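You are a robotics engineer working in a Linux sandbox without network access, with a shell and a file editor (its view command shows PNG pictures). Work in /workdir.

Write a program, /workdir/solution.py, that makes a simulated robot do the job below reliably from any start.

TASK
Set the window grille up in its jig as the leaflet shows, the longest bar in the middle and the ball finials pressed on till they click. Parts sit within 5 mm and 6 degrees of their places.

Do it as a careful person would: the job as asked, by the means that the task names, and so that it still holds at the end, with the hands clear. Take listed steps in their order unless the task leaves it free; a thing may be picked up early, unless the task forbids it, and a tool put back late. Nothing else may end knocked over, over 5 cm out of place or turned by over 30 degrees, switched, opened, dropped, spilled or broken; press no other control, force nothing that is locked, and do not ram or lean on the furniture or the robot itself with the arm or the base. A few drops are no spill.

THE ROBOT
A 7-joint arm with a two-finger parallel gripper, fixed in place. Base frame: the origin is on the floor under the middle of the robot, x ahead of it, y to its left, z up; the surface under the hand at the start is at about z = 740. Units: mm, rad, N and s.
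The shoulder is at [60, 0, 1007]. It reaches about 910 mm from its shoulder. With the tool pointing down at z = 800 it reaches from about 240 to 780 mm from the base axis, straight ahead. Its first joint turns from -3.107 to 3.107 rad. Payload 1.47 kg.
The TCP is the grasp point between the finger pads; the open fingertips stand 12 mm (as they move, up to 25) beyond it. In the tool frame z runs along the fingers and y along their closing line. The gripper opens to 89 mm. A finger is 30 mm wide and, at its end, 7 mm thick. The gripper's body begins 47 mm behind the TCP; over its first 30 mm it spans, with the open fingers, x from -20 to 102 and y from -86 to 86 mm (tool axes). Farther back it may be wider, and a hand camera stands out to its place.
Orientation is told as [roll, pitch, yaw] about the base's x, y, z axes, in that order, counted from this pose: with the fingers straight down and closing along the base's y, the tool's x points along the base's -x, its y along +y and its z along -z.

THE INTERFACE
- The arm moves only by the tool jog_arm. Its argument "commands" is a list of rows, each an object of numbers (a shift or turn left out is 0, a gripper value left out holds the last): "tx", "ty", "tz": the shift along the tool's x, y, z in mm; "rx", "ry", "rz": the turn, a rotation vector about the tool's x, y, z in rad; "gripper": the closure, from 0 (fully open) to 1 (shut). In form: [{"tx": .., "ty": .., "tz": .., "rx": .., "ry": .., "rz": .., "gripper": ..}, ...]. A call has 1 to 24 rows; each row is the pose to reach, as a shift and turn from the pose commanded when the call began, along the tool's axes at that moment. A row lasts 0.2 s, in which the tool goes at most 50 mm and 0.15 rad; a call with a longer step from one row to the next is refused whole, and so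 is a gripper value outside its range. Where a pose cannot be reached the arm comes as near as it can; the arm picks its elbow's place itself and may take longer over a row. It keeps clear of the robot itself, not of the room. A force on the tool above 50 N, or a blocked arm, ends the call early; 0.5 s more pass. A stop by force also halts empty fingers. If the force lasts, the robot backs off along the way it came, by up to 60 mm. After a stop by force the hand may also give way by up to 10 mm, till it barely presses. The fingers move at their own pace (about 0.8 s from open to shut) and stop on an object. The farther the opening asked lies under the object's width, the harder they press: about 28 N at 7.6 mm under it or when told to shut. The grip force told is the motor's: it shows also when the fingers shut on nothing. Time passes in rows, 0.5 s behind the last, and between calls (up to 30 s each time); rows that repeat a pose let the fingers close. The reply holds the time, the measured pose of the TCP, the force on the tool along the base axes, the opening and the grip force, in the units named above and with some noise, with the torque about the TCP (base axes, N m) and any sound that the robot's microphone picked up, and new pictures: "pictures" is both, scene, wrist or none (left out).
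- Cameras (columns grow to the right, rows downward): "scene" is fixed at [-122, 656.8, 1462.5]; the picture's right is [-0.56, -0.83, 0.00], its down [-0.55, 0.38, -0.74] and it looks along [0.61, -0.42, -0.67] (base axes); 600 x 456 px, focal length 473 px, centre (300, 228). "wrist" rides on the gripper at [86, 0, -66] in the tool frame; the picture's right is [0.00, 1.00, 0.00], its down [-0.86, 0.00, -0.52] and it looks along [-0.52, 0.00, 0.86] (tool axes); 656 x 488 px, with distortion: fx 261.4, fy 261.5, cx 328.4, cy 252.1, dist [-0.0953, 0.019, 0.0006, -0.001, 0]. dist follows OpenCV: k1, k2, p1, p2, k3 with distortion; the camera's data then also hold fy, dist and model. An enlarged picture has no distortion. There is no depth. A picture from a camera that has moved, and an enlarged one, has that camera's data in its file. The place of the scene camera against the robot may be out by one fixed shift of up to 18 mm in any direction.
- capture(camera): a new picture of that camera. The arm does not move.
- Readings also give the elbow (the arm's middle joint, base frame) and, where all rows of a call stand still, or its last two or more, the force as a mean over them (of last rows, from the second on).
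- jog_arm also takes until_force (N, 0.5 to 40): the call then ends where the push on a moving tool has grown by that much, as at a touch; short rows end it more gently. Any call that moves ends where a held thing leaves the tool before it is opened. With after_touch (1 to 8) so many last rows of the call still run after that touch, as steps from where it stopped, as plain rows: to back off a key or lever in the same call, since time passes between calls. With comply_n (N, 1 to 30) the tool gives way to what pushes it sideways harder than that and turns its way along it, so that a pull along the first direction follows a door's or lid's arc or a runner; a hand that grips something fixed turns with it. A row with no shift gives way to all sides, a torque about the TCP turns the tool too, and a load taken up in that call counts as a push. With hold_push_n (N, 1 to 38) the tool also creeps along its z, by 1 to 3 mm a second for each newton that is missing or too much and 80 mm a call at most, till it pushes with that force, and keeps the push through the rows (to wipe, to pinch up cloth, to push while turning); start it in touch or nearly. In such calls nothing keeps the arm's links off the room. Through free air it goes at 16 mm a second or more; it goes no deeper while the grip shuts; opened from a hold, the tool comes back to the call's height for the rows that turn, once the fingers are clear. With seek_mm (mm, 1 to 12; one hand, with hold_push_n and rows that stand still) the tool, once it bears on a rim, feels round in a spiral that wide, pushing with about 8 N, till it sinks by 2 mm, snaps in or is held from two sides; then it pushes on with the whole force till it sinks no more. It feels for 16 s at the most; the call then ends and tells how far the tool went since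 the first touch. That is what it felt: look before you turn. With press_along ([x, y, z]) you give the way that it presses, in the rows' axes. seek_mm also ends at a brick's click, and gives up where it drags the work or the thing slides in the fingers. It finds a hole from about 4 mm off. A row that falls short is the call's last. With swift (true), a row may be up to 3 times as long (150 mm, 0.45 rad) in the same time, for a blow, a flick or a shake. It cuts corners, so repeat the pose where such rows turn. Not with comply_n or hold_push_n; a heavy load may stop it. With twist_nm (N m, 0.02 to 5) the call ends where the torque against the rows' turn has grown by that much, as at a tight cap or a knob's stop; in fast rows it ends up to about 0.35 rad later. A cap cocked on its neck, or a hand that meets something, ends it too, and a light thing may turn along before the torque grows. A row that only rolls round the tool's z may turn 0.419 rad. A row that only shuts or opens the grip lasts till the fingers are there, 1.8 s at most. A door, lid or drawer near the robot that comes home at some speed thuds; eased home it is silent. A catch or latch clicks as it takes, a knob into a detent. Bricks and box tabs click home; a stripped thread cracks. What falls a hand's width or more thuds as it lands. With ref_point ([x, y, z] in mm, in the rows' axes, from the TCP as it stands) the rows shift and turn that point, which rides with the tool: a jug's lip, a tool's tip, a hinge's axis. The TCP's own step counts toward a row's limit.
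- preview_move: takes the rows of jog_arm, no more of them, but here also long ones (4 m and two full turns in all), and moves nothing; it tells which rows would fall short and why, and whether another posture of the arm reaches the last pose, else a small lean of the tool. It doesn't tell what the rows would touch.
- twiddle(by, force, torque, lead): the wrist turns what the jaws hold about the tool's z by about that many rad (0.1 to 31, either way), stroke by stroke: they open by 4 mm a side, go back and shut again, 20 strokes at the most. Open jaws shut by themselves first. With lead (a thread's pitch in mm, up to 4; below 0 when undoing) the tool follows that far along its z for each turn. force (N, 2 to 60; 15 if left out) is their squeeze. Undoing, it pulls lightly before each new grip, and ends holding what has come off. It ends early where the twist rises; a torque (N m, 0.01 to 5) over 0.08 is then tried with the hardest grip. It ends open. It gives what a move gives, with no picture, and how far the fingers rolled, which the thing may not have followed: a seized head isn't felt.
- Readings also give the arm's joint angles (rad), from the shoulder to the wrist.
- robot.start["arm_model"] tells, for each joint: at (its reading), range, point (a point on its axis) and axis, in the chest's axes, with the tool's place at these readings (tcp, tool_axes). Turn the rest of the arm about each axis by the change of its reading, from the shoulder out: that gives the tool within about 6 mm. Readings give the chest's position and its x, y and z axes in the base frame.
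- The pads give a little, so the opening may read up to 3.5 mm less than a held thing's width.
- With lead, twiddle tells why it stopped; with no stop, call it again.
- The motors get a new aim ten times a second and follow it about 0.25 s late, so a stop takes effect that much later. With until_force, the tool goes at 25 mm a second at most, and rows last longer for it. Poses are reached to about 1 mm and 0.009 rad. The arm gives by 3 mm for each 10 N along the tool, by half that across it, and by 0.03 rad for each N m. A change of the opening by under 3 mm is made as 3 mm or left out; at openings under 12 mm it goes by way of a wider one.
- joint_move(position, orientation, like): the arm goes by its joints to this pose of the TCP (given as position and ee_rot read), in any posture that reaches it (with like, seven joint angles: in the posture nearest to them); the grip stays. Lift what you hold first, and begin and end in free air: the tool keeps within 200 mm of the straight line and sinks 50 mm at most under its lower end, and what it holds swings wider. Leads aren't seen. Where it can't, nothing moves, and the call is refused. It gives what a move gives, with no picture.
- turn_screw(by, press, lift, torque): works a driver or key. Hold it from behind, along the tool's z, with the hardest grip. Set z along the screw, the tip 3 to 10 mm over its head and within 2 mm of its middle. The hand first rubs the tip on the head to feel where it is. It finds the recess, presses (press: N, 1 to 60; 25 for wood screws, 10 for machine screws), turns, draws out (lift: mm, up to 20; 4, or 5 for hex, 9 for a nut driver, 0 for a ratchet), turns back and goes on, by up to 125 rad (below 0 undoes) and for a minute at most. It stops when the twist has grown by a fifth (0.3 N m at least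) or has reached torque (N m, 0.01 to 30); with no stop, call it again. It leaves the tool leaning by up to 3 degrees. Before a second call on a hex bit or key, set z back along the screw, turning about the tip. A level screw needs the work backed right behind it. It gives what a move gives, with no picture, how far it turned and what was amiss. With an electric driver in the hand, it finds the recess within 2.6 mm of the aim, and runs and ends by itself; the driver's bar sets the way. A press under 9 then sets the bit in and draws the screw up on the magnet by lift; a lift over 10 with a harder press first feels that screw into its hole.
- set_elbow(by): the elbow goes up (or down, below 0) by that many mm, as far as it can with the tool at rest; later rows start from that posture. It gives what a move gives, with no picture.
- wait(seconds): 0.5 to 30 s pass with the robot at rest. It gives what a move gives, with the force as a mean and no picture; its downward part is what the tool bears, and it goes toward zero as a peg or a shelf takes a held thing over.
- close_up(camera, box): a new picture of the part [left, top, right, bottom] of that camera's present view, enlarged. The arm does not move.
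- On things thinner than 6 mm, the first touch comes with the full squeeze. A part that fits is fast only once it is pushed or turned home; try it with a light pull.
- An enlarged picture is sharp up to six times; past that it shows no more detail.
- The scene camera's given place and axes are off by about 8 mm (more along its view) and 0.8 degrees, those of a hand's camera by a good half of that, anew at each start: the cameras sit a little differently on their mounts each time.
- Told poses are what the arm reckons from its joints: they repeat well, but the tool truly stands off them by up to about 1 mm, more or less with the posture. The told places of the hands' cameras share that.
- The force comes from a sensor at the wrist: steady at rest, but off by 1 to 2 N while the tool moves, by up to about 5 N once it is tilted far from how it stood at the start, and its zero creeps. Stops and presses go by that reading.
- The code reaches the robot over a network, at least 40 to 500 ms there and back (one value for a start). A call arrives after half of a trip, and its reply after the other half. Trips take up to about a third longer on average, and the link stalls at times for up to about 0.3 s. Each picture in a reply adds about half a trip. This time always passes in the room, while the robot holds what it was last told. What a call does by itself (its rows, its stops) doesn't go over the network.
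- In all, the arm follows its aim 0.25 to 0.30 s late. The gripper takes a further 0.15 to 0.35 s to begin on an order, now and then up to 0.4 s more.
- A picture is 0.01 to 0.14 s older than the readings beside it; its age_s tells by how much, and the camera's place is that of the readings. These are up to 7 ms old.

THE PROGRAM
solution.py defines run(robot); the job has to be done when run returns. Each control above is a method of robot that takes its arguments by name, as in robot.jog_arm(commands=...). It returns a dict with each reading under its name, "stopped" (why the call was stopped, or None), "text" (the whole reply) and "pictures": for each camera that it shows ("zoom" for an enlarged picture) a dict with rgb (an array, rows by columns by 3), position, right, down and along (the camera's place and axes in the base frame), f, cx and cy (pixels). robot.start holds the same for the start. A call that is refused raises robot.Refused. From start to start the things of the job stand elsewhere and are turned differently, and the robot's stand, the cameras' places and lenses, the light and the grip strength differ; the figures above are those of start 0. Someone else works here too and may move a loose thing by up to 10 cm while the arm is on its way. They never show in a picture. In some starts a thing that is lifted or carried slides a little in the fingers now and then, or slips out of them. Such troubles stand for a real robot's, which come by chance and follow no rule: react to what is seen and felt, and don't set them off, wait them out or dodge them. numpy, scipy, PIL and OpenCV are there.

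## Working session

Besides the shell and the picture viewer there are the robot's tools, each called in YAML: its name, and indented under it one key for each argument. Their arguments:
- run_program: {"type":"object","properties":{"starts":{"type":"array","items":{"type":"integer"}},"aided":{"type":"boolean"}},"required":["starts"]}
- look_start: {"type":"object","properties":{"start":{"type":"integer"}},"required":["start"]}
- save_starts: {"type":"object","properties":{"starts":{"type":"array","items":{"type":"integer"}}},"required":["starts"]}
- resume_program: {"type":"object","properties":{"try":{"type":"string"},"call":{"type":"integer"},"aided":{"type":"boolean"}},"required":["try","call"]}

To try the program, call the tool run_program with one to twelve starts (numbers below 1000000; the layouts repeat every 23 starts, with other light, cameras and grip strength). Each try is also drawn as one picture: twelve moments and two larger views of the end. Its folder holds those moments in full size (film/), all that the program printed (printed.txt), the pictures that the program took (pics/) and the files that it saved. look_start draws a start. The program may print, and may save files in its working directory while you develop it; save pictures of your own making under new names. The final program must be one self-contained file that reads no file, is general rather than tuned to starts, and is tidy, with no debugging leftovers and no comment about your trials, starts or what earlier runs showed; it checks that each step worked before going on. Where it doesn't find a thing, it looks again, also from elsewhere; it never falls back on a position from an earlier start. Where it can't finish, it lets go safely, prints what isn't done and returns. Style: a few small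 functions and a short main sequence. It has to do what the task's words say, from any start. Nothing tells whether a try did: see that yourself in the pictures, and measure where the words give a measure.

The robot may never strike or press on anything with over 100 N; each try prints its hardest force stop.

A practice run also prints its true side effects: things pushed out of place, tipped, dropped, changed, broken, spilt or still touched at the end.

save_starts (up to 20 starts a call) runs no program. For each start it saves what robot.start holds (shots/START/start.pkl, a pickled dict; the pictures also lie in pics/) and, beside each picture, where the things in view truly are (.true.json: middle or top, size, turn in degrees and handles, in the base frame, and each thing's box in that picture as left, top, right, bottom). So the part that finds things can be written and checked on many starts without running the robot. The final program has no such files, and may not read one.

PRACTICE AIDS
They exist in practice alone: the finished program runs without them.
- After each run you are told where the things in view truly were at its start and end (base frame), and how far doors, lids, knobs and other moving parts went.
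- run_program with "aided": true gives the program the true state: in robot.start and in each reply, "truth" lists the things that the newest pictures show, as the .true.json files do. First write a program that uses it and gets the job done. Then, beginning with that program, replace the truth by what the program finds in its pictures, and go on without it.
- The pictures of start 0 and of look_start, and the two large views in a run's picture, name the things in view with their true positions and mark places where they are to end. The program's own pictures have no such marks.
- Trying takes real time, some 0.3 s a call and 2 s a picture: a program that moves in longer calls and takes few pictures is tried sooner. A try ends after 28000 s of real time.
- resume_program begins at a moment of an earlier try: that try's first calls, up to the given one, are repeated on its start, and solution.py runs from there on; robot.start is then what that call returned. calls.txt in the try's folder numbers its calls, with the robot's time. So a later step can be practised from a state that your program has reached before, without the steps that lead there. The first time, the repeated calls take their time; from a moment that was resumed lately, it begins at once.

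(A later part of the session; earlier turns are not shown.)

run_program:
  starts: [0,1,2,3,4,5,6,7,8,9,10,11]
  aided: true

```text
start 0: the program ran to its end; ended at 43 s after 30 calls; force stops 0; side effects: none; picture: runs/009_start0/film.png
truly, at the start (base frame, mm): punched rail middle [764.0, 9.0, 766.0], turned -46.0 degrees; punched rail middle [802.0, 47.0, 766.0], turned -46.0 degrees; punched rail middle [841.0, 92.0, 766.0], turned -45.0 degrees; short square bar middle [443.0, 484.0, 844.0], turned -45.0 degrees; medium square bar middle [341.0, 586.0, 857.0], turned -45.0 degrees; long square bar middle [307.0, 619.0, 869.0], turned -45.0 degrees; medium square bar middle [375.0, 552.0, 857.0], turned -45.0 degrees; short square bar middle [409.0, 518.0, 844.0], turned -45.0 degrees; knuckled sleeve middle [472.0, 512.0, 770.0], turned 99.0 degrees; knuckled sleeve middle [594.0, 313.0, 770.0], turned 32.0 degrees; knuckled sleeve middle [477.0, 143.0, 770.0], turned -172.0 degrees; scroll ring middle [237.0, 559.0, 763.0], turned -65.0 degrees; scroll ring middle [334.0, 338.0, 763.0], turned 146.0 degrees; scroll ring middle [551.0, 523.0, 763.0], turned 19.0 degrees; scroll ring middle [257.0, 254.0, 763.0], turned 78.0 degrees; ball finial middle [388.0, 139.0, 750.0], turned 171.0 degrees
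truly, at the end (base frame, mm): punched rail middle [764.0, 9.0, 766.0], turned -46.0 degrees; punched rail middle [802.0, 47.0, 766.0], turned -46.0 degrees; punched rail middle [841.0, 92.0, 766.0], turned -45.0 degrees; short square bar middle [443.0, 484.0, 844.0], turned -45.0 degrees; medium square bar middle [341.0, 586.0, 857.0], turned -45.0 degrees; long square bar middle [307.0, 619.0, 869.0], turned -45.0 degrees; medium square bar middle [375.0, 552.0, 857.0], turned -45.0 degrees; short square bar middle [409.0, 518.0, 844.0], turned -45.0 degrees; knuckled sleeve middle [472.0, 512.0, 770.0], turned 99.0 degrees; knuckled sleeve middle [594.0, 313.0, 770.0], turned 32.0 degrees; knuckled sleeve middle [477.0, 143.0, 770.0], turned -172.0 degrees; scroll ring middle [237.0, 559.0, 763.0], turned -65.0 degrees; scroll ring middle [334.0, 338.0, 763.0], turned 146.0 degrees; scroll ring middle [551.0, 523.0, 763.0], turned 19.0 degrees; scroll ring middle [257.0, 254.0, 763.0], turned 78.0 degrees; ball finial middle [388.0, 139.0, 750.0], turned 171.0 degrees
[ 0.35 -0.32  0.    2.08 -0.    0.94  0.  ] 0.0 0.0
   got [ 0.374 -0.321 -0.017  2.082 -0.014  0.946  0.01 ] [ 0.2  0.4 -0.3]
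[ 0.59  0.06  0.    1.68  0.14  1.4  -1.61] 0.08 0.5
   got [ 0.588  0.059  0.007  1.689  0.143  1.393 -1.613] [-0.1 -0.5 -0. ]
[ 1.15 -0.03 -0.    1.88  0.19  1.09 -0.75] 0.02 0.0
   got [ 0.852 -0.026  0.293  1.873  0.194  1.101 -0.761] [-0.5  0.4 -0.1]
[ 1.04 -0.1   0.01  2.25 -0.24  0.27  0.31] 0.01 0.0
   got [ 0.937 -0.105  0.119  2.255 -0.218  0.264  0.29 ] [ 0.5 -0.1  0.4]
[ 0.52 -0.12 -0.03  2.24  0.57  0.37 -0.77] 0.05 0.0
   got [ 0.593 -0.127 -0.108  2.244  0.552  0.363 -0.759] [-0.2  0.2  0.3]
[ 0.4   0.34 -0.01  1.34 -0.12  1.39  1.01] 0.03 0.5
   got [ 0.398  0.344 -0.012  1.332 -0.115  1.395  1.014] [-0.3  0.   0.5]
[-0.06  0.64 -0.01  0.96 -0.05  1.28  0.2 ] 0.06 0.0
   got [-0.037  0.639 -0.051  0.967 -0.017  1.278  0.194] [-0.1 -0.1 -0.1]
[-0.09  0.42  0.06  1.47  0.53  0.77 -0.95] 0.06 0.0
   got [-0.091  0.419  0.059  1.473  0.529  0.775 -0.946] [-0.2 -0.2 -0.3]

start 1: the program ran to its end; ended at 41 s after 30 calls; force stops 0; side effects: none; picture: runs/009_start1/film.png
truly, at the start (base frame, mm): punched rail middle [622.0, 156.0, 766.0], turned -45.0 degrees; punched rail middle [661.0, 195.0, 766.0], turned -45.0 degrees; punched rail middle [700.0, 233.0, 766.0], turned -45.0 degrees; short square bar middle [301.0, 625.0, 844.0], turned -45.0 degrees; medium square bar middle [199.0, 727.0, 857.0], turned -45.0 degrees; long square bar middle [165.0, 761.0, 869.0], turned -45.0 degrees; medium square bar middle [233.0, 693.0, 857.0], turned -45.0 degrees; short square bar middle [267.0, 659.0, 844.0], turned -45.0 degrees; knuckled sleeve middle [41.0, 470.0, 770.0], turned -49.0 degrees; knuckled sleeve middle [175.0, 555.0, 770.0], turned -141.0 degrees; knuckled sleeve middle [262.0, 550.0, 770.0], turned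 62.0 degrees; scroll ring middle [230.0, 470.0, 763.0], turned 103.0 degrees; scroll ring middle [368.0, 498.0, 763.0], turned -58.0 degrees; scroll ring middle [241.0, 792.0, 748.0], turned -30.0 degrees; scroll ring middle [450.0, 487.0, 763.0], turned -156.0 degrees; ball finial middle [449.0, 395.0, 763.0], turned -66.0 degrees
truly, at the end (base frame, mm): punched rail middle [622.0, 156.0, 766.0], turned -45.0 degrees; punched rail middle [661.0, 195.0, 766.0], turned -45.0 degrees; punched rail middle [700.0, 233.0, 766.0], turned -45.0 degrees; short square bar middle [301.0, 625.0, 844.0], turned -45.0 degrees; medium square bar middle [233.0, 693.0, 857.0], turned -45.0 degrees; short square bar middle [267.0, 659.0, 844.0], turned -45.0 degrees; knuckled sleeve middle [41.0, 470.0, 770.0], turned -49.0 degrees; knuckled sleeve middle [175.0, 555.0, 770.0], turned -141.0 degrees; knuckled sleeve middle [262.0, 550.0, 770.0], turned 62.0 degrees; scroll ring middle [230.0, 470.0, 763.0], turned 103.0 degrees; scroll ring middle [368.0, 498.0, 763.0], turned -58.0 degrees; scroll ring middle [241.0, 792.0, 748.0], turned -30.0 degrees; scroll ring middle [450.0, 487.0, 763.0], turned -156.0 degrees; ball finial middle [449.0, 395.0, 763.0], turned -66.0 degrees; ball finial middle [440.0, 115.0, 750.0], turned -65.0 degrees; ball finial middle [464.0, 71.0, 750.0], turned -69.0 degrees
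[ 0.35 -0.32  0.    2.08 -0.    0.94  0.  ] 0.0 0.0
   got [ 0.372 -0.323 -0.019  2.084 -0.007  0.944  0.009] [-0.4 -0.2 -0.1]
[ 1.    0.07  0.    1.69  0.13  1.33 -1.21] 0.05 0.5
   got [ 0.764  0.073  0.244  1.686  0.115  1.335 -1.197] [ 0.6 -0.5 -0. ]
[ 1.47  0.33  0.01  1.43  0.1   1.13 -0.38] 0.01 0.0
   got [ 1.428  0.33   0.061  1.436  0.077  1.131 -0.375] [-0.1 -1.  -0.4]
[ 1.44  0.19 -0.04  1.85 -0.63  0.5   0.91] 0.07 0.0
   got [ 1.428  0.195 -0.019  1.845 -0.634  0.511  0.918] [ 0.2 -0.1 -0.2]
[ 0.84 -0.21  0.02  2.36 -0.19  0.26  0.24] 0.01 0.0
   got [ 0.829 -0.206  0.035  2.363 -0.18   0.257  0.239] [ 0.1  0.8 -0.3]
[ 0.75  0.17 -0.01  1.55 -0.14  1.39  1.38] 0.06 0.5
   got [ 0.705  0.169  0.044  1.562 -0.143  1.379  1.386] [-0.2 -0.2 -0.3]
[ 0.2   0.09 -0.    1.75 -0.13  1.07  0.51] 0.01 0.0
   got [ 0.347  0.091 -0.157  1.749 -0.117  1.072  0.499] [-0.3 -0.2 -0.3]
[ 0.27 -0.02 -0.    2.08  0.45  0.5  -0.68] 0.03 0.0
   got [ 0.342 -0.021 -0.077  2.077  0.447  0.496 -0.675] [ 0.1  0.4 -0.3]

start 2: the program ran to its end; ended at 45 s after 32 calls; force stops 0; side effects: none; picture: runs/009_start2/film.png
truly, at the start (base frame, mm): punched rail middle [443.0, -383.0, 766.0], turned -88.0 degrees; punched rail middle [497.0, -381.0, 766.0], turned -92.0 degrees; punched rail middle [552.0, -381.0, 766.0], turned -92.0 degrees; short square bar middle [555.0, 179.0, 844.0], turned -90.0 degrees; medium square bar middle [555.0, 323.0, 857.0], turned -90.0 degrees; long square bar middle [555.0, 371.0, 869.0], turned -90.0 degrees; medium square bar middle [555.0, 275.0, 857.0], turned -90.0 degrees; short square bar middle [555.0, 227.0, 844.0], turned -90.0 degrees; knuckled sleeve middle [396.0, 206.0, 770.0], turned -97.0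 degrees; knuckled sleeve middle [419.0, 312.0, 770.0], turned -104.0 degrees; knuckled sleeve middle [258.0, 197.0, 770.0], turned 114.0 degrees; scroll ring middle [516.0, 105.0, 763.0], turned -115.0 degrees; scroll ring middle [552.0, 438.0, 763.0], turned 150.0 degrees; scroll ring middle [427.0, 279.0, 763.0], turned 98.0 degrees; scroll ring middle [251.0, -202.0, 763.0], turned -170.0 degrees; ball finial middle [291.0, -143.0, 750.0], turned -92.0 degrees
truly, at the end (base frame, mm): punched rail middle [443.0, -383.0, 766.0], turned -88.0 degrees; punched rail middle [497.0, -381.0, 766.0], turned -92.0 degrees; punched rail middle [552.0, -381.0, 766.0], turned -92.0 degrees; short square bar middle [555.0, 179.0, 844.0], turned -90.0 degrees; medium square bar middle [555.0, 323.0, 857.0], turned -90.0 degrees; long square bar middle [555.0, 371.0, 869.0], turned -90.0 degrees; medium square bar middle [555.0, 275.0, 857.0], turned -90.0 degrees; short square bar middle [555.0, 227.0, 844.0], turned -90.0 degrees; knuckled sleeve middle [396.0, 206.0, 770.0], turned -97.0 degrees; knuckled sleeve middle [419.0, 312.0, 770.0], turned -104.0 degrees; knuckled sleeve middle [258.0, 197.0, 770.0], turned 114.0 degrees; scroll ring middle [516.0, 105.0, 763.0], turned -115.0 degrees; scroll ring middle [427.0, 279.0, 763.0], turned 98.0 degrees; scroll ring middle [251.0, -202.0, 763.0], turned -170.0 degrees; ball finial middle [291.0, -143.0, 750.0], turned -92.0 degrees; ball finial middle [280.0, -232.0, 750.0], turned -28.0 degrees
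[ 0.35 -0.32 -0.    2.08 -0.    0.94  0.  ] 0.0 0.0
   got [ 0.323 -0.319  0.024  2.08   0.012  0.948 -0.007] [-0.1  0.6  0.1]
[ 0.07 -0.37 -0.03  2.13  0.13  1.35 -1.38] 0.06 0.5
   got [ 0.079 -0.37  -0.033  2.133  0.126  1.344 -1.372] [0.2 0.2 0.5]
[ 0.71 -0.19 -0.01  2.06  0.1   1.03 -0.39] 0.01 0.0
   got [ 0.681 -0.188  0.019  2.058  0.108  1.03  -0.391] [-0.1  0.2  0.4]
[ 0.51 -0.3   0.08  2.4  -0.63  0.44  0.91] 0.07 0.0
   got [ 0.487 -0.304  0.101  2.395 -0.616  0.436  0.901] [-0.3 -0.4  0.4]
[-0.09 -0.65 -0.04  2.71  0.18  0.36 -0.28] 0.05 0.0
   got [-0.084 -0.651 -0.049  2.705  0.182  0.365 -0.283] [-0.5  0.2  0.1]
[-0.28 -0.18  0.01  1.97 -0.13  1.3   1.15] 0.04 0.5
   got [-0.307 -0.185  0.033  1.972 -0.126  1.292  1.152] [ 0.2  0.1 -0.4]
[-0.89  0.   -0.    1.86 -0.05  1.02  0.18] 0.0 0.0
   got [-0.552  0.003 -0.335  1.855 -0.047  1.026  0.182] [-0.1 -0.2  0.4]
[-0.82 -0.12 -0.03  2.14  0.65  0.68 -1.09] 0.08 0.0
   got [-0.764 -0.119 -0.077  2.14   0.639  0.677 -1.089] [-0.1 -0.  -0.1]

start 3: the program ran to its end; ended at 45 s after 30 calls; force stops 0; side effects: none; picture: runs/009_start3/film.png
truly, at the start (base frame, mm): punched rail middle [764.0, 14.0, 766.0], turned -45.0 degrees; punched rail middle [802.0, 51.0, 766.0], turned -46.0 degrees; punched rail middle [841.0, 92.0, 766.0], turned -45.0 degrees; short square bar middle [443.0, 484.0, 844.0], turned -45.0 degrees; medium square bar middle [341.0, 586.0, 857.0], turned -45.0 degrees; long square bar middle [307.0, 619.0, 869.0], turned -45.0 degrees; medium square bar middle [375.0, 552.0, 857.0], turned -45.0 degrees; short square bar middle [409.0, 518.0, 844.0], turned -45.0 degrees; knuckled sleeve middle [147.0, 375.0, 770.0], turned -56.0 degrees; knuckled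 sleeve middle [635.0, 408.0, 770.0], turned -159.0 degrees; knuckled sleeve middle [390.0, 328.0, 770.0], turned 44.0 degrees; scroll ring middle [140.0, 557.0, 763.0], turned -116.0 degrees; scroll ring middle [396.0, 238.0, 763.0], turned -62.0 degrees; scroll ring middle [242.0, 317.0, 763.0], turned 50.0 degrees; scroll ring middle [382.0, 122.0, 763.0], turned 152.0 degrees; ball finial middle [458.0, 184.0, 750.0], turned 149.0 degrees
truly, at the end (base frame, mm): punched rail middle [764.0, 14.0, 766.0], turned -45.0 degrees; punched rail middle [802.0, 51.0, 766.0], turned -46.0 degrees; punched rail middle [841.0, 92.0, 766.0], turned -45.0 degrees; short square bar middle [443.0, 484.0, 844.0], turned -45.0 degrees; medium square bar middle [341.0, 586.0, 857.0], turned -45.0 degrees; long square bar middle [307.0, 619.0, 869.0], turned -45.0 degrees; medium square bar middle [375.0, 552.0, 857.0], turned -45.0 degrees; short square bar middle [409.0, 518.0, 844.0], turned -45.0 degrees; knuckled sleeve middle [147.0, 375.0, 770.0], turned -56.0 degrees; knuckled sleeve middle [635.0, 408.0, 770.0], turned -159.0 degrees; knuckled sleeve middle [390.0, 328.0, 770.0], turned 44.0 degrees; scroll ring middle [140.0, 557.0, 763.0], turned -116.0 degrees; scroll ring middle [396.0, 238.0, 763.0], turned -62.0 degrees; scroll ring middle [242.0, 317.0, 763.0], turned 50.0 degrees; scroll ring middle [382.0, 122.0, 763.0], turned 152.0 degrees; ball finial middle [458.0, 184.0, 750.0], turned 149.0 degrees
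[ 0.35 -0.32  0.    2.08 -0.    0.94  0.  ] 0.0 0.0
   got [ 0.328 -0.321  0.016  2.086  0.014  0.942 -0.012] [ 0.5 -0.  -0.6]
[ 0.59  0.06  0.    1.68  0.14  1.4  -1.61] 0.08 0.5
   got [ 0.55   0.065  0.045  1.682  0.138  1.398 -1.609] [ 0.4 -0.  -0.2]
[ 1.15 -0.03 -0.    1.88  0.19  1.09 -0.75] 0.02 0.0
   got [ 0.815 -0.03   0.33   1.878  0.192  1.096 -0.759] [-0.4 -0.1 -0.1]
[ 1.04 -0.1   0.01  2.25 -0.24  0.27  0.31] 0.01 0.0
   got [ 1.072 -0.103 -0.014  2.25  -0.25   0.278  0.314] [-0.4 -0.  -0.4]
[ 0.52 -0.12 -0.03  2.24  0.57  0.37 -0.77] 0.05 0.0
   got [ 0.548 -0.124 -0.066  2.238  0.555  0.374 -0.763] [ 0.1 -0.   0.2]
[ 0.4   0.34 -0.01  1.34 -0.12  1.39  1.01] 0.03 0.5
   got [ 0.419  0.342 -0.042  1.333 -0.099  1.391  1.002] [ 0.2 -0.3  0.3]
[-0.06  0.64 -0.01  0.96 -0.05  1.28  0.2 ] 0.06 0.0
   got [-0.054  0.646 -0.019  0.956 -0.038  1.285  0.199] [ 0.2 -0.3 -0.4]
[-0.09  0.42  0.06  1.47  0.53  0.77 -0.95] 0.06 0.0
   got [-0.093  0.419  0.063  1.475  0.527  0.77  -0.944] [ 0.2  0.5 -0.1]

start 4: the program ran to its end; ended at 38 s after 32 calls; force stops 0; side effects: none; picture: runs/009_start4/film.png
truly, at the start (base frame, mm): punched rail middle [500.0, -430.0, 766.0], turned -90.0 degrees; punched rail middle [560.0, -434.0, 766.0], turned -89.0 degrees; punched rail middle [610.0, -430.0, 766.0], turned -90.0 degrees; short square bar middle [605.0, 129.0, 844.0], turned -90.0 degrees; medium square bar middle [605.0, 273.0, 857.0], turned -90.0 degrees; long square bar middle [605.0, 321.0, 869.0], turned -90.0 degrees; medium square bar middle [605.0, 225.0, 857.0], turned -90.0 degrees; short square bar middle [605.0, 177.0, 844.0], turned -90.0 degrees; knuckled sleeve middle [601.0, -14.0, 770.0], turned -37.0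 degrees; knuckled sleeve middle [740.0, 55.0, 770.0], turned 67.0 degrees; knuckled sleeve middle [402.0, -92.0, 770.0], turned -21.0 degrees; scroll ring middle [540.0, 102.0, 763.0], turned 94.0 degrees; scroll ring middle [553.0, 233.0, 763.0], turned 78.0 degrees; scroll ring middle [430.0, 51.0, 763.0], turned -71.0 degrees; scroll ring middle [326.0, 313.0, 763.0], turned -140.0 degrees; ball finial middle [637.0, -251.0, 750.0], turned -145.0 degrees
truly, at the end (base frame, mm): punched rail middle [500.0, -430.0, 766.0], turned -90.0 degrees; punched rail middle [560.0, -434.0, 766.0], turned -89.0 degrees; punched rail middle [610.0, -430.0, 766.0], turned -90.0 degrees; short square bar middle [605.0, 129.0, 844.0], turned -90.0 degrees; medium square bar middle [605.0, 273.0, 857.0], turned -90.0 degrees; long square bar middle [605.0, 321.0, 869.0], turned -90.0 degrees; medium square bar middle [605.0, 225.0, 857.0], turned -90.0 degrees; short square bar middle [605.0, 177.0, 844.0], turned -90.0 degrees; knuckled sleeve middle [601.0, -14.0, 770.0], turned -37.0 degrees; knuckled sleeve middle [740.0, 55.0, 770.0], turned 67.0 degrees; knuckled sleeve middle [402.0, -92.0, 770.0], turned -21.0 degrees; scroll ring middle [540.0, 102.0, 763.0], turned 94.0 degrees; scroll ring middle [553.0, 233.0, 763.0], turned 78.0 degrees; scroll ring middle [430.0, 51.0, 763.0], turned -71.0 degrees; scroll ring middle [326.0, 313.0, 763.0], turned -140.0 degrees; ball finial middle [637.0, -251.0, 750.0], turned -145.0 degrees
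[ 0.35 -0.32  0.    2.08 -0.    0.94  0.  ] 0.0 0.0
   got [ 0.332 -0.323  0.016  2.086  0.005  0.942 -0.003] [-0.   0.3 -0.2]
[-0.07 -0.19 -0.02  1.97  0.14  1.36 -1.51] 0.07 0.5
   got [-0.031 -0.19  -0.047  1.965  0.131  1.356 -1.499] [ 0.4  0.2 -0.5]
[ 0.55 -0.15 -0.    2.01  0.14  1.05 -0.56] 0.01 0.0
   got [ 0.525 -0.15   0.014  2.016  0.148  1.049 -0.567] [0.3 0.2 0. ]
[ 0.37 -0.24  0.06  2.37 -0.49  0.34  0.66] 0.04 0.0
   got [ 0.333 -0.244  0.091  2.37  -0.478  0.332  0.653] [-0.1  0.2  0.2]
[-0.15 -0.41 -0.07  2.52  0.38  0.33 -0.54] 0.03 0.0
   got [-0.134 -0.412 -0.084  2.527  0.367  0.325 -0.529] [-0.3  0.  -0.1]
[-0.34  0.03 -0.    1.74 -0.13  1.31  1.08] 0.04 0.5
   got [-0.328  0.028 -0.014  1.742 -0.126  1.3    1.082] [-0.2 -0.  -0.1]
[-0.87  0.25 -0.    1.55 -0.05  1.09  0.19] 0.0 0.0
   got [-0.852  0.25  -0.026  1.548 -0.042  1.087  0.187] [ 0.2  0.1 -0.1]
[-0.86  0.11  0.02  1.88  0.62  0.7  -1.06] 0.07 0.0
   got [-0.894  0.112  0.058  1.878  0.614  0.698 -1.049] [-0.1  0.1 -0.2]

start 5: the program ran to its end; ended at 39 s after 30 calls; force stops 0; side effects: none; picture: runs/009_start5/film.png
truly, at the start (base frame, mm): punched rail middle [728.0, 50.0, 766.0], turned -45.0 degrees; punched rail middle [767.0, 89.0, 766.0], turned -45.0 degrees; punched rail middle [808.0, 128.0, 766.0], turned -48.0 degrees; short square bar middle [407.0, 519.0, 844.0], turned -45.0 degrees; medium square bar middle [305.0, 621.0, 857.0], turned -45.0 degrees; long square bar middle [271.0, 655.0, 869.0], turned -45.0 degrees; medium square bar middle [339.0, 587.0, 857.0], turned -45.0 degrees; short square bar middle [373.0, 553.0, 844.0], turned -45.0 degrees; knuckled sleeve middle [134.0, 436.0, 770.0], turned -66.0 degrees;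 knuckled sleeve middle [281.0, 510.0, 770.0], turned 158.0 degrees; knuckled sleeve middle [213.0, 530.0, 770.0], turned -148.0 degrees; scroll ring middle [317.0, 370.0, 763.0], turned -179.0 degrees; scroll ring middle [100.0, 523.0, 763.0], turned 12.0 degrees; scroll ring middle [175.0, 571.0, 763.0], turned 139.0 degrees; scroll ring middle [362.0, 455.0, 763.0], turned 27.0 degrees; ball finial middle [545.0, 352.0, 750.0], turned -35.0 degrees
truly, at the end (base frame, mm): punched rail middle [728.0, 50.0, 766.0], turned -45.0 degrees; punched rail middle [767.0, 89.0, 766.0], turned -45.0 degrees; punched rail middle [808.0, 128.0, 766.0], turned -48.0 degrees; short square bar middle [407.0, 519.0, 844.0], turned -45.0 degrees; medium square bar middle [305.0, 621.0, 857.0], turned -45.0 degrees; long square bar middle [271.0, 655.0, 869.0], turned -45.0 degrees; medium square bar middle [339.0, 587.0, 857.0], turned -45.0 degrees; short square bar middle [373.0, 553.0, 844.0], turned -45.0 degrees; knuckled sleeve middle [134.0, 436.0, 770.0], turned -66.0 degrees; knuckled sleeve middle [213.0, 530.0, 770.0], turned -148.0 degrees; scroll ring middle [317.0, 370.0, 763.0], turned -179.0 degrees; scroll ring middle [100.0, 523.0, 763.0], turned 12.0 degrees; scroll ring middle [175.0, 571.0, 763.0], turned 139.0 degrees; scroll ring middle [362.0, 455.0, 763.0], turned 27.0 degrees; ball finial middle [545.0, 352.0, 750.0], turned -35.0 degrees; ball finial middle [520.0, -12.0, 750.0], turned -164.0 degrees
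[ 0.35 -0.32  0.    2.08 -0.    0.94  0.  ] 0.0 0.0
   got [ 0.354 -0.326  0.     2.089 -0.007  0.941  0.009] [-0.8  0.6 -0.5]
[ 0.7   0.04  0.    1.72  0.14  1.38 -1.51] 0.07 0.5
   got [ 0.625  0.035  0.072  1.721  0.14   1.375 -1.511] [-0.4 -0.3 -0.1]
[ 1.24  0.04  0.    1.8   0.16  1.08 -0.65] 0.02 0.0
   got [ 0.901  0.042  0.351  1.805  0.143  1.084 -0.634] [-0.1 -0.4  0.2]
[ 1.14 -0.05  0.01  2.18 -0.41  0.31  0.54] 0.03 0.0
   got [ 0.829 -0.052  0.316  2.18  -0.38   0.311  0.513] [ 0.2 -0.6  0.4]
[ 0.63 -0.17 -0.04  2.31  0.43  0.31 -0.56] 0.03 0.0
   got [ 0.642 -0.173 -0.056  2.311  0.422  0.307 -0.562] [-0.1 -0.6  0. ]
[ 0.48  0.27 -0.01  1.43 -0.12  1.37  1.1 ] 0.04 0.5
   got [ 0.492  0.271 -0.023  1.433 -0.122  1.374  1.1  ] [ 0.  -0.7  0.3]
[-0.    0.45 -0.01  1.26 -0.07  1.18  0.27] 0.0 0.0
   got [ 0.009  0.449 -0.024  1.264 -0.061  1.175  0.265] [-0.1 -0.6 -0.2]
[-0.01  0.28  0.04  1.67  0.54  0.69 -0.92] 0.06 0.0
   got [-0.023  0.284  0.052  1.667  0.545  0.689 -0.925] [ 0.  -0.2  0.4]

start 6: the program ran to its end; ended at 36 s after 31 calls; force stops 0; side effects: none; picture: runs/009_start6/film.png
truly, at the start (base frame, mm): punched rail middle [440.0, -481.0, 766.0], turned -90.0 degrees; punched rail middle [505.0, -480.0, 766.0], turned -90.0 degrees; punched rail middle [558.0, -483.0, 766.0], turned -84.0 degrees; short square bar middle [555.0, 79.0, 844.0], turned -90.0 degrees; medium square bar middle [555.0, 223.0, 857.0], turned -90.0 degrees; long square bar middle [555.0, 271.0, 869.0], turned -90.0 degrees; medium square bar middle [555.0, 175.0, 857.0], turned -90.0 degrees; short square bar middle [555.0, 127.0, 844.0], turned -90.0 degrees; knuckled sleeve middle [627.0, -12.0, 770.0], turned 55.0 degrees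; knuckled sleeve middle [367.0, -114.0, 770.0], turned 73.0 degrees; knuckled sleeve middle [566.0, -244.0, 770.0], turned 86.0 degrees; scroll ring middle [396.0, 101.0, 763.0], turned -179.0 degrees; scroll ring middle [282.0, -166.0, 763.0], turned 33.0 degrees; scroll ring middle [378.0, -52.0, 748.0], turned -98.0 degrees; scroll ring middle [308.0, -97.0, 763.0], turned -51.0 degrees; ball finial middle [387.0, -209.0, 750.0], turned -97.0 degrees
truly, at the end (base frame, mm): punched rail middle [440.0, -481.0, 766.0], turned -90.0 degrees; punched rail middle [505.0, -480.0, 766.0], turned -90.0 degrees; punched rail middle [558.0, -483.0, 766.0], turned -84.0 degrees; short square bar middle [555.0, 79.0, 844.0], turned -90.0 degrees; medium square bar middle [555.0, 223.0, 857.0], turned -90.0 degrees; long square bar middle [555.0, 271.0, 869.0], turned -90.0 degrees; medium square bar middle [555.0, 175.0, 857.0], turned -90.0 degrees; short square bar middle [555.0, 127.0, 844.0], turned -90.0 degrees; knuckled sleeve middle [627.0, -12.0, 770.0], turned 55.0 degrees; knuckled sleeve middle [367.0, -114.0, 770.0], turned 73.0 degrees; knuckled sleeve middle [566.0, -244.0, 770.0], turned 86.0 degrees; scroll ring middle [396.0, 101.0, 763.0], turned -179.0 degrees; scroll ring middle [282.0, -166.0, 763.0], turned 33.0 degrees; scroll ring middle [378.0, -52.0, 748.0], turned -98.0 degrees; scroll ring middle [308.0, -97.0, 763.0], turned -51.0 degrees; ball finial middle [387.0, -209.0, 750.0], turned -97.0 degrees
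[ 0.35 -0.32  0.    2.08 -0.    0.94  0.  ] 0.0 0.0
   got [ 0.302 -0.321  0.04   2.08   0.021  0.948 -0.016] [ 0.1 -0.  -0.1]
[-0.19 -0.33 -0.03  2.09  0.13  1.39 -1.64] 0.08 0.5
   got [-0.192 -0.33  -0.033  2.089  0.134  1.391 -1.641] [ 0.1 -0.1  0.4]
[ 0.51 -0.38 -0.01  2.23  0.15  1.07 -0.6 ] 0.01 0.0
   got [ 0.499 -0.38   0.     2.227  0.15   1.075 -0.606] [-0.2  0.3  0.2]
[ 0.3  -0.49  0.07  2.59 -0.32  0.33  0.46] 0.02 0.0
   got [ 0.288 -0.489  0.084  2.588 -0.288  0.333  0.436] [-0.1 -0.2  0.6]
[-0.29 -0.53 -0.1   2.59  0.51  0.44 -0.79] 0.05 0.0
   got [-0.278 -0.532 -0.112  2.594  0.497  0.433 -0.778] [ 0.2 -0.1 -0.1]
[-0.48 -0.06  0.    1.84 -0.12  1.27  0.94] 0.03 0.5
   got [-0.501 -0.059  0.017  1.845 -0.112  1.272  0.941] [-0.3  0.1 -0.5]
[-1.    0.29 -0.    1.5  -0.01  1.1   0.06] 0.0 0.0
   got [-0.956  0.291 -0.047  1.487  0.002  1.105  0.051] [0.9 0.7 0.4]
[-1.    0.15  0.02  1.82  0.66  0.8  -1.19] 0.09 0.0
   got [-1.045  0.145  0.066  1.822  0.658  0.796 -1.185] [-0.4 -0.3  0.2]

start 7: the program ran to its end; ended at 45 s after 30 calls; force stops 0; side effects: none; picture: runs/009_start7/film.png
truly, at the start (base frame, mm): punched rail middle [658.0, 120.0, 766.0], turned -45.0 degrees; punched rail middle [705.0, 166.0, 766.0], turned -48.0 degrees; punched rail middle [739.0, 207.0, 766.0], turned -45.0 degrees; short square bar middle [336.0, 590.0, 844.0], turned -45.0 degrees; medium square bar middle [235.0, 692.0, 857.0], turned -45.0 degrees; long square bar middle [201.0, 726.0, 869.0], turned -45.0 degrees; medium square bar middle [269.0, 658.0, 857.0], turned -45.0 degrees; short square bar middle [303.0, 624.0, 844.0], turned -45.0 degrees; knuckled sleeve middle [144.0, 392.0, 770.0], turned 93.0 degrees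; knuckled sleeve middle [192.0, 510.0, 770.0], turned -121.0 degrees; knuckled sleeve middle [308.0, 238.0, 770.0], turned -120.0 degrees; scroll ring middle [24.0, 526.0, 763.0], turned -30.0 degrees; scroll ring middle [71.0, 684.0, 763.0], turned 6.0 degrees; scroll ring middle [276.0, 502.0, 763.0], turned -147.0 degrees; scroll ring middle [375.0, 206.0, 763.0], turned 57.0 degrees; ball finial middle [231.0, 260.0, 750.0], turned -107.0 degrees
truly, at the end (base frame, mm): punched rail middle [658.0, 120.0, 766.0], turned -45.0 degrees; punched rail middle [705.0, 166.0, 766.0], turned -48.0 degrees; punched rail middle [739.0, 207.0, 766.0], turned -45.0 degrees; medium square bar middle [235.0, 692.0, 857.0], turned -45.0 degrees; long square bar middle [201.0, 726.0, 869.0], turned -45.0 degrees; medium square bar middle [269.0, 658.0, 857.0], turned -45.0 degrees; knuckled sleeve middle [144.0, 392.0, 770.0], turned 93.0 degrees; knuckled sleeve middle [192.0, 510.0, 770.0], turned -121.0 degrees; knuckled sleeve middle [308.0, 238.0, 770.0], turned -120.0 degrees; scroll ring middle [71.0, 684.0, 763.0], turned 6.0 degrees; scroll ring middle [276.0, 502.0, 763.0], turned -147.0 degrees; scroll ring middle [375.0, 206.0, 763.0], turned 57.0 degrees; ball finial middle [231.0, 260.0, 750.0], turned -107.0 degrees; ball finial middle [681.0, 390.0, 750.0], turned 60.0 degrees; ball finial middle [768.0, 255.0, 750.0], turned -36.0 degrees; ball finial middle [642.0, 67.0, 750.0], turned -82.0 degrees
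[ 0.35 -0.32  0.    2.08 -0.    0.94  0.  ] 0.0 0.0
   got [ 3.510e-01 -3.210e-01  0.000e+00  2.084e+00  2.000e-03  9.460e-01
  2.000e-03] [-0.1 -0.1  0. ]
[ 0.9   0.04  0.    1.72  0.14  1.34 -1.31] 0.05 0.5
   got [ 0.709  0.044  0.197  1.717  0.127  1.342 -1.304] [-0.1  0.2  0.2]
[ 1.4   0.22  0.01  1.58  0.12  1.1  -0.47] 0.01 0.0
   got [ 1.347  0.222  0.068  1.58   0.101  1.103 -0.452] [-0.5  0.4  0.1]
[ 1.34  0.1  -0.02  1.97 -0.6   0.43  0.83] 0.06 0.0
   got [ 1.447  0.105 -0.126  1.974 -0.576  0.433  0.817] [-0.3  0.1  0. ]
[ 0.78 -0.21 -0.    2.37  0.03  0.25 -0.04] 0.0 0.0
   got [ 0.766 -0.209  0.007  2.368  0.037  0.255 -0.045] [0.4 0.1 0.2]
[ 0.66  0.19 -0.01  1.53 -0.13  1.38  1.29] 0.05 0.5
   got [ 0.635  0.185  0.017  1.545 -0.136  1.367  1.286] [-0.4 -0.1 -0.2]
[ 0.12  0.2  -0.    1.62 -0.11  1.09  0.42] 0.01 0.0
   got [ 0.145  0.195 -0.028  1.614 -0.103  1.091  0.414] [ 0.2 -0.2  0.1]
[ 0.16  0.07  0.01  1.96  0.51  0.56 -0.79] 0.05 0.0
   got [ 0.045  0.072  0.134  1.957  0.503  0.555 -0.789] [ 0.2 -0.3 -0.1]

start 8: the program ran to its end; ended at 37 s after 31 calls; force stops 0; side effects: none; picture: runs/009_start8/film.png
truly, at the start (base frame, mm): punched rail middle [658.0, 120.0, 766.0], turned -45.0 degrees; punched rail middle [703.0, 165.0, 766.0], turned -45.0 degrees; punched rail middle [737.0, 201.0, 766.0], turned -46.0 degrees; short square bar middle [336.0, 590.0, 844.0], turned -45.0 degrees; medium square bar middle [235.0, 692.0, 857.0], turned -45.0 degrees; long square bar middle [201.0, 726.0, 869.0], turned -45.0 degrees; medium square bar middle [269.0, 658.0, 857.0], turned -45.0 degrees; short square bar middle [303.0, 624.0, 844.0], turned -45.0 degrees; knuckled sleeve middle [131.0, 658.0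, 770.0], turned -122.0 degrees; knuckled sleeve middle [142.0, 731.0, 770.0], turned -117.0 degrees; knuckled sleeve middle [40.0, 451.0, 770.0], turned 90.0 degrees; scroll ring middle [290.0, 542.0, 763.0], turned -130.0 degrees; scroll ring middle [286.0, 477.0, 763.0], turned -124.0 degrees; scroll ring middle [203.0, 566.0, 763.0], turned 48.0 degrees; scroll ring middle [379.0, 675.0, 763.0], turned 37.0 degrees; ball finial middle [648.0, 378.0, 750.0], turned -152.0 degrees
truly, at the end (base frame, mm): punched rail middle [658.0, 120.0, 766.0], turned -45.0 degrees; punched rail middle [703.0, 165.0, 766.0], turned -45.0 degrees; punched rail middle [737.0, 201.0, 766.0], turned -46.0 degrees; short square bar middle [336.0, 590.0, 844.0], turned -45.0 degrees; medium square bar middle [235.0, 692.0, 857.0], turned -45.0 degrees; long square bar middle [201.0, 726.0, 869.0], turned -45.0 degrees; medium square bar middle [269.0, 658.0, 857.0], turned -45.0 degrees; short square bar middle [303.0, 624.0, 844.0], turned -45.0 degrees; knuckled sleeve middle [131.0, 658.0, 770.0], turned -122.0 degrees; knuckled sleeve middle [142.0, 731.0, 770.0], turned -117.0 degrees; knuckled sleeve middle [40.0, 451.0, 770.0], turned 90.0 degrees; scroll ring middle [290.0, 542.0, 763.0], turned -130.0 degrees; scroll ring middle [286.0, 477.0, 763.0], turned -124.0 degrees; scroll ring middle [203.0, 566.0, 763.0], turned 48.0 degrees; scroll ring middle [379.0, 675.0, 763.0], turned 37.0 degrees; ball finial middle [648.0, 378.0, 750.0], turned -152.0 degrees
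[ 0.35 -0.32  0.    2.08 -0.    0.94  0.  ] 0.0 0.0
   got [ 3.470e-01 -3.210e-01  2.000e-03  2.082e+00 -2.000e-03  9.440e-01
  0.000e+00] [ 0.4 -0.1  0. ]
[ 0.9   0.04  0.    1.72  0.14  1.34 -1.31] 0.05 0.5
   got [ 0.705  0.044  0.201  1.717  0.129  1.344 -1.302] [ 0.1 -0.   0.3]
[ 1.4   0.22  0.01  1.58  0.12  1.1  -0.47] 0.01 0.0
   got [ 1.354  0.22   0.059  1.583  0.103  1.101 -0.457] [ 0.9 -0.1 -0.1]
[ 1.34  0.1  -0.02  1.97 -0.6   0.43  0.83] 0.06 0.0
   got [ 1.351  0.103 -0.028  1.976 -0.599  0.431  0.831] [-0.3  0.4 -0.2]
[ 0.78 -0.21 -0.    2.37  0.03  0.25 -0.04] 0.0 0.0
   got [ 0.771 -0.211  0.     2.374  0.045  0.246 -0.052] [-0.  -0.  -0.2]
[ 0.66  0.19 -0.01  1.53 -0.13  1.38  1.29] 0.05 0.5
   got [ 0.637  0.19   0.016  1.532 -0.134  1.377  1.285] [ 0.  -0.2  0.3]
[ 0.12  0.19 -0.    1.62 -0.11  1.09  0.42] 0.01 0.0
   got [ 0.136  0.195 -0.016  1.614 -0.106  1.091  0.424] [0.2 0.8 0.3]
[ 0.17  0.07  0.01  1.96  0.51  0.56 -0.79] 0.05 0.0
   got [ 0.035  0.072  0.145  1.958  0.496  0.55  -0.784] [ 0.1 -0.3 -0.1]

start 9: the program ran to its end; ended at 38 s after 31 calls; force stops 0; side effects: none; picture: runs/009_start9/film.png
truly, at the start (base frame, mm): punched rail middle [500.0, -330.0, 766.0], turned -90.0 degrees; punched rail middle [565.0, -329.0, 766.0], turned -91.0 degrees; punched rail middle [610.0, -330.0, 766.0], turned -90.0 degrees; short square bar middle [605.0, 229.0, 844.0], turned -90.0 degrees; medium square bar middle [605.0, 373.0, 857.0], turned -90.0 degrees; long square bar middle [605.0, 421.0, 869.0], turned -90.0 degrees; medium square bar middle [605.0, 325.0, 857.0], turned -90.0 degrees; short square bar middle [605.0, 277.0, 844.0], turned -90.0 degrees; knuckled sleeve middle [590.0, 484.0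, 770.0], turned -173.0 degrees; knuckled sleeve middle [312.0, 261.0, 770.0], turned 63.0 degrees; knuckled sleeve middle [568.0, 353.0, 770.0], turned 41.0 degrees; scroll ring middle [497.0, 247.0, 763.0], turned -29.0 degrees; scroll ring middle [441.0, 69.0, 763.0], turned 123.0 degrees; scroll ring middle [322.0, 45.0, 763.0], turned 101.0 degrees; scroll ring middle [697.0, 139.0, 763.0], turned -22.0 degrees; ball finial middle [396.0, -120.0, 750.0], turned -87.0 degrees
truly, at the end (base frame, mm): punched rail middle [500.0, -330.0, 766.0], turned -90.0 degrees; punched rail middle [565.0, -329.0, 766.0], turned -91.0 degrees; punched rail middle [610.0, -330.0, 766.0], turned -90.0 degrees; short square bar middle [605.0, 229.0, 844.0], turned -90.0 degrees; medium square bar middle [605.0, 373.0, 857.0], turned -90.0 degrees; long square bar middle [605.0, 421.0, 869.0], turned -90.0 degrees; medium square bar middle [605.0, 325.0, 857.0], turned -90.0 degrees; short square bar middle [605.0, 277.0, 844.0], turned -90.0 degrees; knuckled sleeve middle [590.0, 484.0, 770.0], turned -173.0 degrees; knuckled sleeve middle [312.0, 261.0, 770.0], turned 63.0 degrees; knuckled sleeve middle [568.0, 353.0, 770.0], turned 41.0 degrees; scroll ring middle [497.0, 247.0, 763.0], turned -29.0 degrees; scroll ring middle [441.0, 69.0, 763.0], turned 123.0 degrees; scroll ring middle [322.0, 45.0, 763.0], turned 101.0 degrees; scroll ring middle [697.0, 139.0, 763.0], turned -22.0 degrees; ball finial middle [396.0, -120.0, 750.0], turned -87.0 degrees
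[ 0.35 -0.32  0.    2.08 -0.    0.94  0.  ] 0.0 0.0
   got [ 0.295 -0.319  0.049  2.08   0.017  0.948 -0.01 ] [ 0.5 -0.   0.2]
[ 0.17 -0.18 -0.01  1.96  0.13  1.32 -1.27] 0.05 0.5
   got [ 0.175 -0.185 -0.023  1.967  0.131  1.314 -1.276] [-0.  -0.5  0.5]
[ 0.71  0.05  0.    1.8   0.1   1.05 -0.37] 0.01 0.0
   got [ 0.419  0.052  0.302  1.799  0.079  1.045 -0.358] [ 0.3 -0.  -0.1]
[ 0.6  -0.06  0.02  2.15 -0.69  0.47  0.98] 0.08 0.0
   got [ 0.586 -0.063  0.037  2.152 -0.691  0.468  0.979] [ 0.  -0.1 -0.3]
[ 0.   -0.46  0.    2.58 -0.    0.28  0.  ] 0.0 0.0
   got [ 0.000e+00 -4.570e-01  0.000e+00  2.583e+00  2.000e-03  2.830e-01
 -5.000e-03] [ 0.1 -0.4  0.1]
[-0.14 -0.05  0.    1.82 -0.14  1.33  1.29] 0.05 0.5
   got [-0.18  -0.051  0.042  1.826 -0.136  1.325  1.29 ] [-0.1 -0.   0.2]
[-0.74 -0.   -0.    1.86 -0.09  1.03  0.34] 0.0 0.0
   got [-0.459 -0.002 -0.283  1.857 -0.087  1.04   0.34 ] [-0.4  0.1  0.2]
[-0.65 -0.12 -0.02  2.16  0.57  0.58 -0.91] 0.06 0.0
   got [-0.642 -0.117 -0.037  2.157  0.56   0.581 -0.895] [-0.3 -0.5  0.2]

start 10: the program ran to its end; ended at 45 s after 31 calls; force stops 0; side effects: none; picture: runs/009_start10/film.png
truly, at the start (base frame, mm): punched rail middle [500.0, -480.0, 766.0], turned -90.0 degrees; punched rail middle [560.0, -481.0, 766.0], turned -92.0 degrees; punched rail middle [610.0, -480.0, 766.0], turned -90.0 degrees; short square bar middle [605.0, 79.0, 844.0], turned -90.0 degrees; medium square bar middle [605.0, 223.0, 857.0], turned -90.0 degrees; long square bar middle [605.0, 271.0, 869.0], turned -90.0 degrees; medium square bar middle [605.0, 175.0, 857.0], turned -90.0 degrees; short square bar middle [605.0, 127.0, 844.0], turned -90.0 degrees; knuckled sleeve middle [747.0,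 -76.0, 770.0], turned 68.0 degrees; knuckled sleeve middle [609.0, -8.0, 770.0], turned 64.0 degrees; knuckled sleeve middle [332.0, 229.0, 770.0], turned 144.0 degrees; scroll ring middle [475.0, 337.0, 763.0], turned -162.0 degrees; scroll ring middle [402.0, 194.0, 775.0], turned 19.0 degrees; scroll ring middle [356.0, -187.0, 763.0], turned 24.0 degrees; scroll ring middle [293.0, 166.0, 763.0], turned 78.0 degrees; ball finial middle [420.0, -294.0, 750.0], turned -79.0 degrees
truly, at the end (base frame, mm): punched rail middle [500.0, -480.0, 766.0], turned -90.0 degrees; punched rail middle [560.0, -481.0, 766.0], turned -92.0 degrees; punched rail middle [610.0, -480.0, 766.0], turned -90.0 degrees; short square bar middle [605.0, 79.0, 844.0], turned -90.0 degrees; medium square bar middle [605.0, 223.0, 857.0], turned -90.0 degrees; long square bar middle [605.0, 271.0, 869.0], turned -90.0 degrees; medium square bar middle [605.0, 175.0, 857.0], turned -90.0 degrees; short square bar middle [605.0, 127.0, 844.0], turned -90.0 degrees; knuckled sleeve middle [747.0, -76.0, 770.0], turned 68.0 degrees; knuckled sleeve middle [609.0, -8.0, 770.0], turned 64.0 degrees; knuckled sleeve middle [332.0, 229.0, 770.0], turned 144.0 degrees; scroll ring middle [475.0, 337.0, 763.0], turned -162.0 degrees; scroll ring middle [402.0, 194.0, 775.0], turned 19.0 degrees; scroll ring middle [356.0, -187.0, 763.0], turned 24.0 degrees; scroll ring middle [293.0, 166.0, 763.0], turned 78.0 degrees; ball finial middle [420.0, -294.0, 750.0], turned -79.0 degrees
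[ 0.35 -0.32  0.    2.08 -0.    0.94  0.  ] 0.0 0.0
   got [ 0.318 -0.323  0.03   2.086  0.009  0.942 -0.005] [-0.1 -0.  -0.1]
[-0.18 -0.17 -0.02  1.94  0.14  1.38 -1.62] 0.08 0.5
   got [-0.194 -0.168 -0.009  1.939  0.143  1.377 -1.623] [-0.   0.   0.2]
[ 0.45 -0.23 -0.01  2.09  0.17  1.07 -0.67] 0.02 0.0
   got [ 0.457 -0.227 -0.017  2.087  0.164  1.072 -0.67 ] [-0.5  0.1 -0.1]
[ 0.27 -0.31  0.05  2.45 -0.31  0.29  0.42] 0.02 0.0
   got [ 0.241 -0.312  0.084  2.452 -0.274  0.284  0.391] [ 0.5 -0.1 -0.2]
[-0.25 -0.35 -0.08  2.45  0.54  0.39 -0.78] 0.05 0.0
   got [-0.257 -0.351 -0.08   2.452  0.541  0.393 -0.777] [ 0.3 -0.3  0.1]
[-0.43  0.1  -0.    1.66 -0.12  1.3   0.99] 0.03 0.5
   got [-0.396  0.096 -0.044  1.663 -0.11   1.302  0.981] [-0.  -0.2 -0.2]
[-0.92  0.4  -0.    1.33 -0.03  1.15  0.13] 0.0 0.0
   got [-0.901  0.403 -0.035  1.332 -0.016  1.148  0.124] [-0.3 -0.2  0.3]
[-0.94  0.24  0.04  1.7   0.62  0.77 -1.09] 0.07 0.0
   got [-0.929  0.244  0.024  1.703  0.621  0.773 -1.091] [-0.1 -0.2 -0.4]

start 11: the program ran to its end; ended at 38 s after 30 calls; force stops 0; side effects: none; picture: runs/009_start11/film.png
truly, at the start (base frame, mm): punched rail middle [728.0, 50.0, 766.0], turned -45.0 degrees; punched rail middle [756.0, 81.0, 766.0], turned -45.0 degrees; punched rail middle [798.0, 120.0, 766.0], turned -41.0 degrees; short square bar middle [407.0, 519.0, 844.0], turned -45.0 degrees; medium square bar middle [305.0, 621.0, 857.0], turned -45.0 degrees; long square bar middle [271.0, 655.0, 869.0], turned -45.0 degrees; medium square bar middle [339.0, 587.0, 857.0], turned -45.0 degrees; short square bar middle [373.0, 553.0, 844.0], turned -45.0 degrees; knuckled sleeve middle [101.0, 390.0, 770.0], turned 174.0 degrees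; knuckled sleeve middle [613.0, 415.0, 770.0], turned -130.0 degrees; knuckled sleeve middle [542.0, 425.0, 770.0], turned 73.0 degrees; scroll ring middle [385.0, 646.0, 763.0], turned -76.0 degrees; scroll ring middle [250.0, 248.0, 763.0], turned -136.0 degrees; scroll ring middle [432.0, 182.0, 763.0], turned 136.0 degrees; scroll ring middle [216.0, 321.0, 763.0], turned -160.0 degrees; ball finial middle [555.0, 368.0, 750.0], turned -167.0 degrees
truly, at the end (base frame, mm): punched rail middle [728.0, 50.0, 766.0], turned -45.0 degrees; punched rail middle [756.0, 81.0, 766.0], turned -45.0 degrees; punched rail middle [798.0, 120.0, 766.0], turned -41.0 degrees; medium square bar middle [305.0, 621.0, 857.0], turned -45.0 degrees; long square bar middle [271.0, 655.0, 869.0], turned -45.0 degrees; medium square bar middle [339.0, 587.0, 857.0], turned -45.0 degrees; knuckled sleeve middle [101.0, 390.0, 770.0], turned 174.0 degrees; knuckled sleeve middle [613.0, 415.0, 770.0], turned -130.0 degrees; knuckled sleeve middle [542.0, 425.0, 770.0], turned 73.0 degrees; scroll ring middle [250.0, 248.0, 763.0], turned -136.0 degrees; scroll ring middle [432.0, 182.0, 763.0], turned 136.0 degrees; scroll ring middle [216.0, 321.0, 763.0], turned -160.0 degrees; ball finial middle [555.0, 368.0, 750.0], turned -167.0 degrees; ball finial middle [552.0, 0.0, 750.0], turned -63.0 degrees; ball finial middle [682.0, 14.0, 750.0], turned -58.0 degrees; ball finial middle [615.0, -72.0, 750.0], turned -134.0 degrees
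[ 0.35 -0.32  0.    2.08 -0.    0.94  0.  ] 0.0 0.0
   got [ 3.610e-01 -3.230e-01 -1.000e-02  2.084e+00 -2.000e-03  9.420e-01
  3.000e-03] [-0.1 -0.1  0.1]
[ 0.7   0.04  0.    1.72  0.14  1.38 -1.51] 0.07 0.5
   got [ 0.632  0.038  0.066  1.716  0.14   1.377 -1.508] [0.2 0.1 0.2]
[ 1.24  0.04  0.    1.8   0.16  1.08 -0.65] 0.02 0.0
   got [ 0.908  0.042  0.347  1.803  0.14   1.082 -0.634] [-0.2  0.1  0.3]
[ 1.14 -0.05  0.01  2.18 -0.42  0.31  0.54] 0.03 0.0
   got [ 0.836 -0.051  0.307  2.183 -0.38   0.304  0.51 ] [-0.3 -0.2  0. ]
[ 0.63 -0.17 -0.04  2.31  0.43  0.31 -0.56] 0.03 0.0
   got [ 0.635 -0.173 -0.047  2.307  0.421  0.314 -0.553] [-0.7 -0.   0.5]
[ 0.48  0.27 -0.01  1.43 -0.12  1.37  1.1 ] 0.04 0.5
   got [ 0.489  0.272 -0.017  1.429 -0.122  1.379  1.101] [-0.4  0.  -0.3]
[-0.    0.45 -0.01  1.26 -0.07  1.18  0.27] 0.0 0.0
   got [ 0.014  0.452 -0.03   1.255 -0.058  1.183  0.265] [-0.3  0.4  0.2]
[-0.01  0.28  0.04  1.67  0.54  0.69 -0.92] 0.06 0.0
   got [-0.03   0.283  0.061  1.67   0.538  0.688 -0.922] [-0.7 -0.3  0.1]
```

```bash
cd /workdir; ls runs; cat runs/*_start0/printed.txt | tail -16
```

```text
002_start0
003_start2
004_start2
005_start2
006_start2
007_start2
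008_start2
009_start0
009_start1
009_start10
009_start11
009_start2
009_start3
009_start4
009_start5
009_start6
009_start7
009_start8
009_start9
[ 0.35 -0.32  0.    2.08 -0.    0.94  0.  ] 0.0 0.0
   got [ 0.374 -0.321 -0.017  2.082 -0.014  0.946  0.01 ] [ 0.2  0.4 -0.3]
[ 0.59  0.06  0.    1.68  0.14  1.4  -1.61] 0.08 0.5
   got [ 0.588  0.059  0.007  1.689  0.143  1.393 -1.613] [-0.1 -0.5 -0. ]
[ 1.15 -0.03 -0.    1.88  0.19  1.09 -0.75] 0.02 0.0
   got [ 0.852 -0.026  0.293  1.873  0.194  1.101 -0.761] [-0.5  0.4 -0.1]
[ 1.04 -0.1   0.01  2.25 -0.24  0.27  0.31] 0.01 0.0
   got [ 0.937 -0.105  0.119  2.255 -0.218  0.264  0.29 ] [ 0.5 -0.1  0.4]
[ 0.52 -0.12 -0.03  2.24  0.57  0.37 -0.77] 0.05 0.0
   got [ 0.593 -0.127 -0.108  2.244  0.552  0.363 -0.759] [-0.2  0.2  0.3]
[ 0.4   0.34 -0.01  1.34 -0.12  1.39  1.01] 0.03 0.5
   got [ 0.398  0.344 -0.012  1.332 -0.115  1.395  1.014] [-0.3  0.   0.5]
[-0.06  0.64 -0.01  0.96 -0.05  1.28  0.2 ] 0.06 0.0
   got [-0.037  0.639 -0.051  0.967 -0.017  1.278  0.194] [-0.1 -0.1 -0.1]
[-0.09  0.42  0.06  1.47  0.53  0.77 -0.95] 0.06 0.0
   got [-0.091  0.419  0.059  1.473  0.529  0.775 -0.946] [-0.2 -0.2 -0.3]
```

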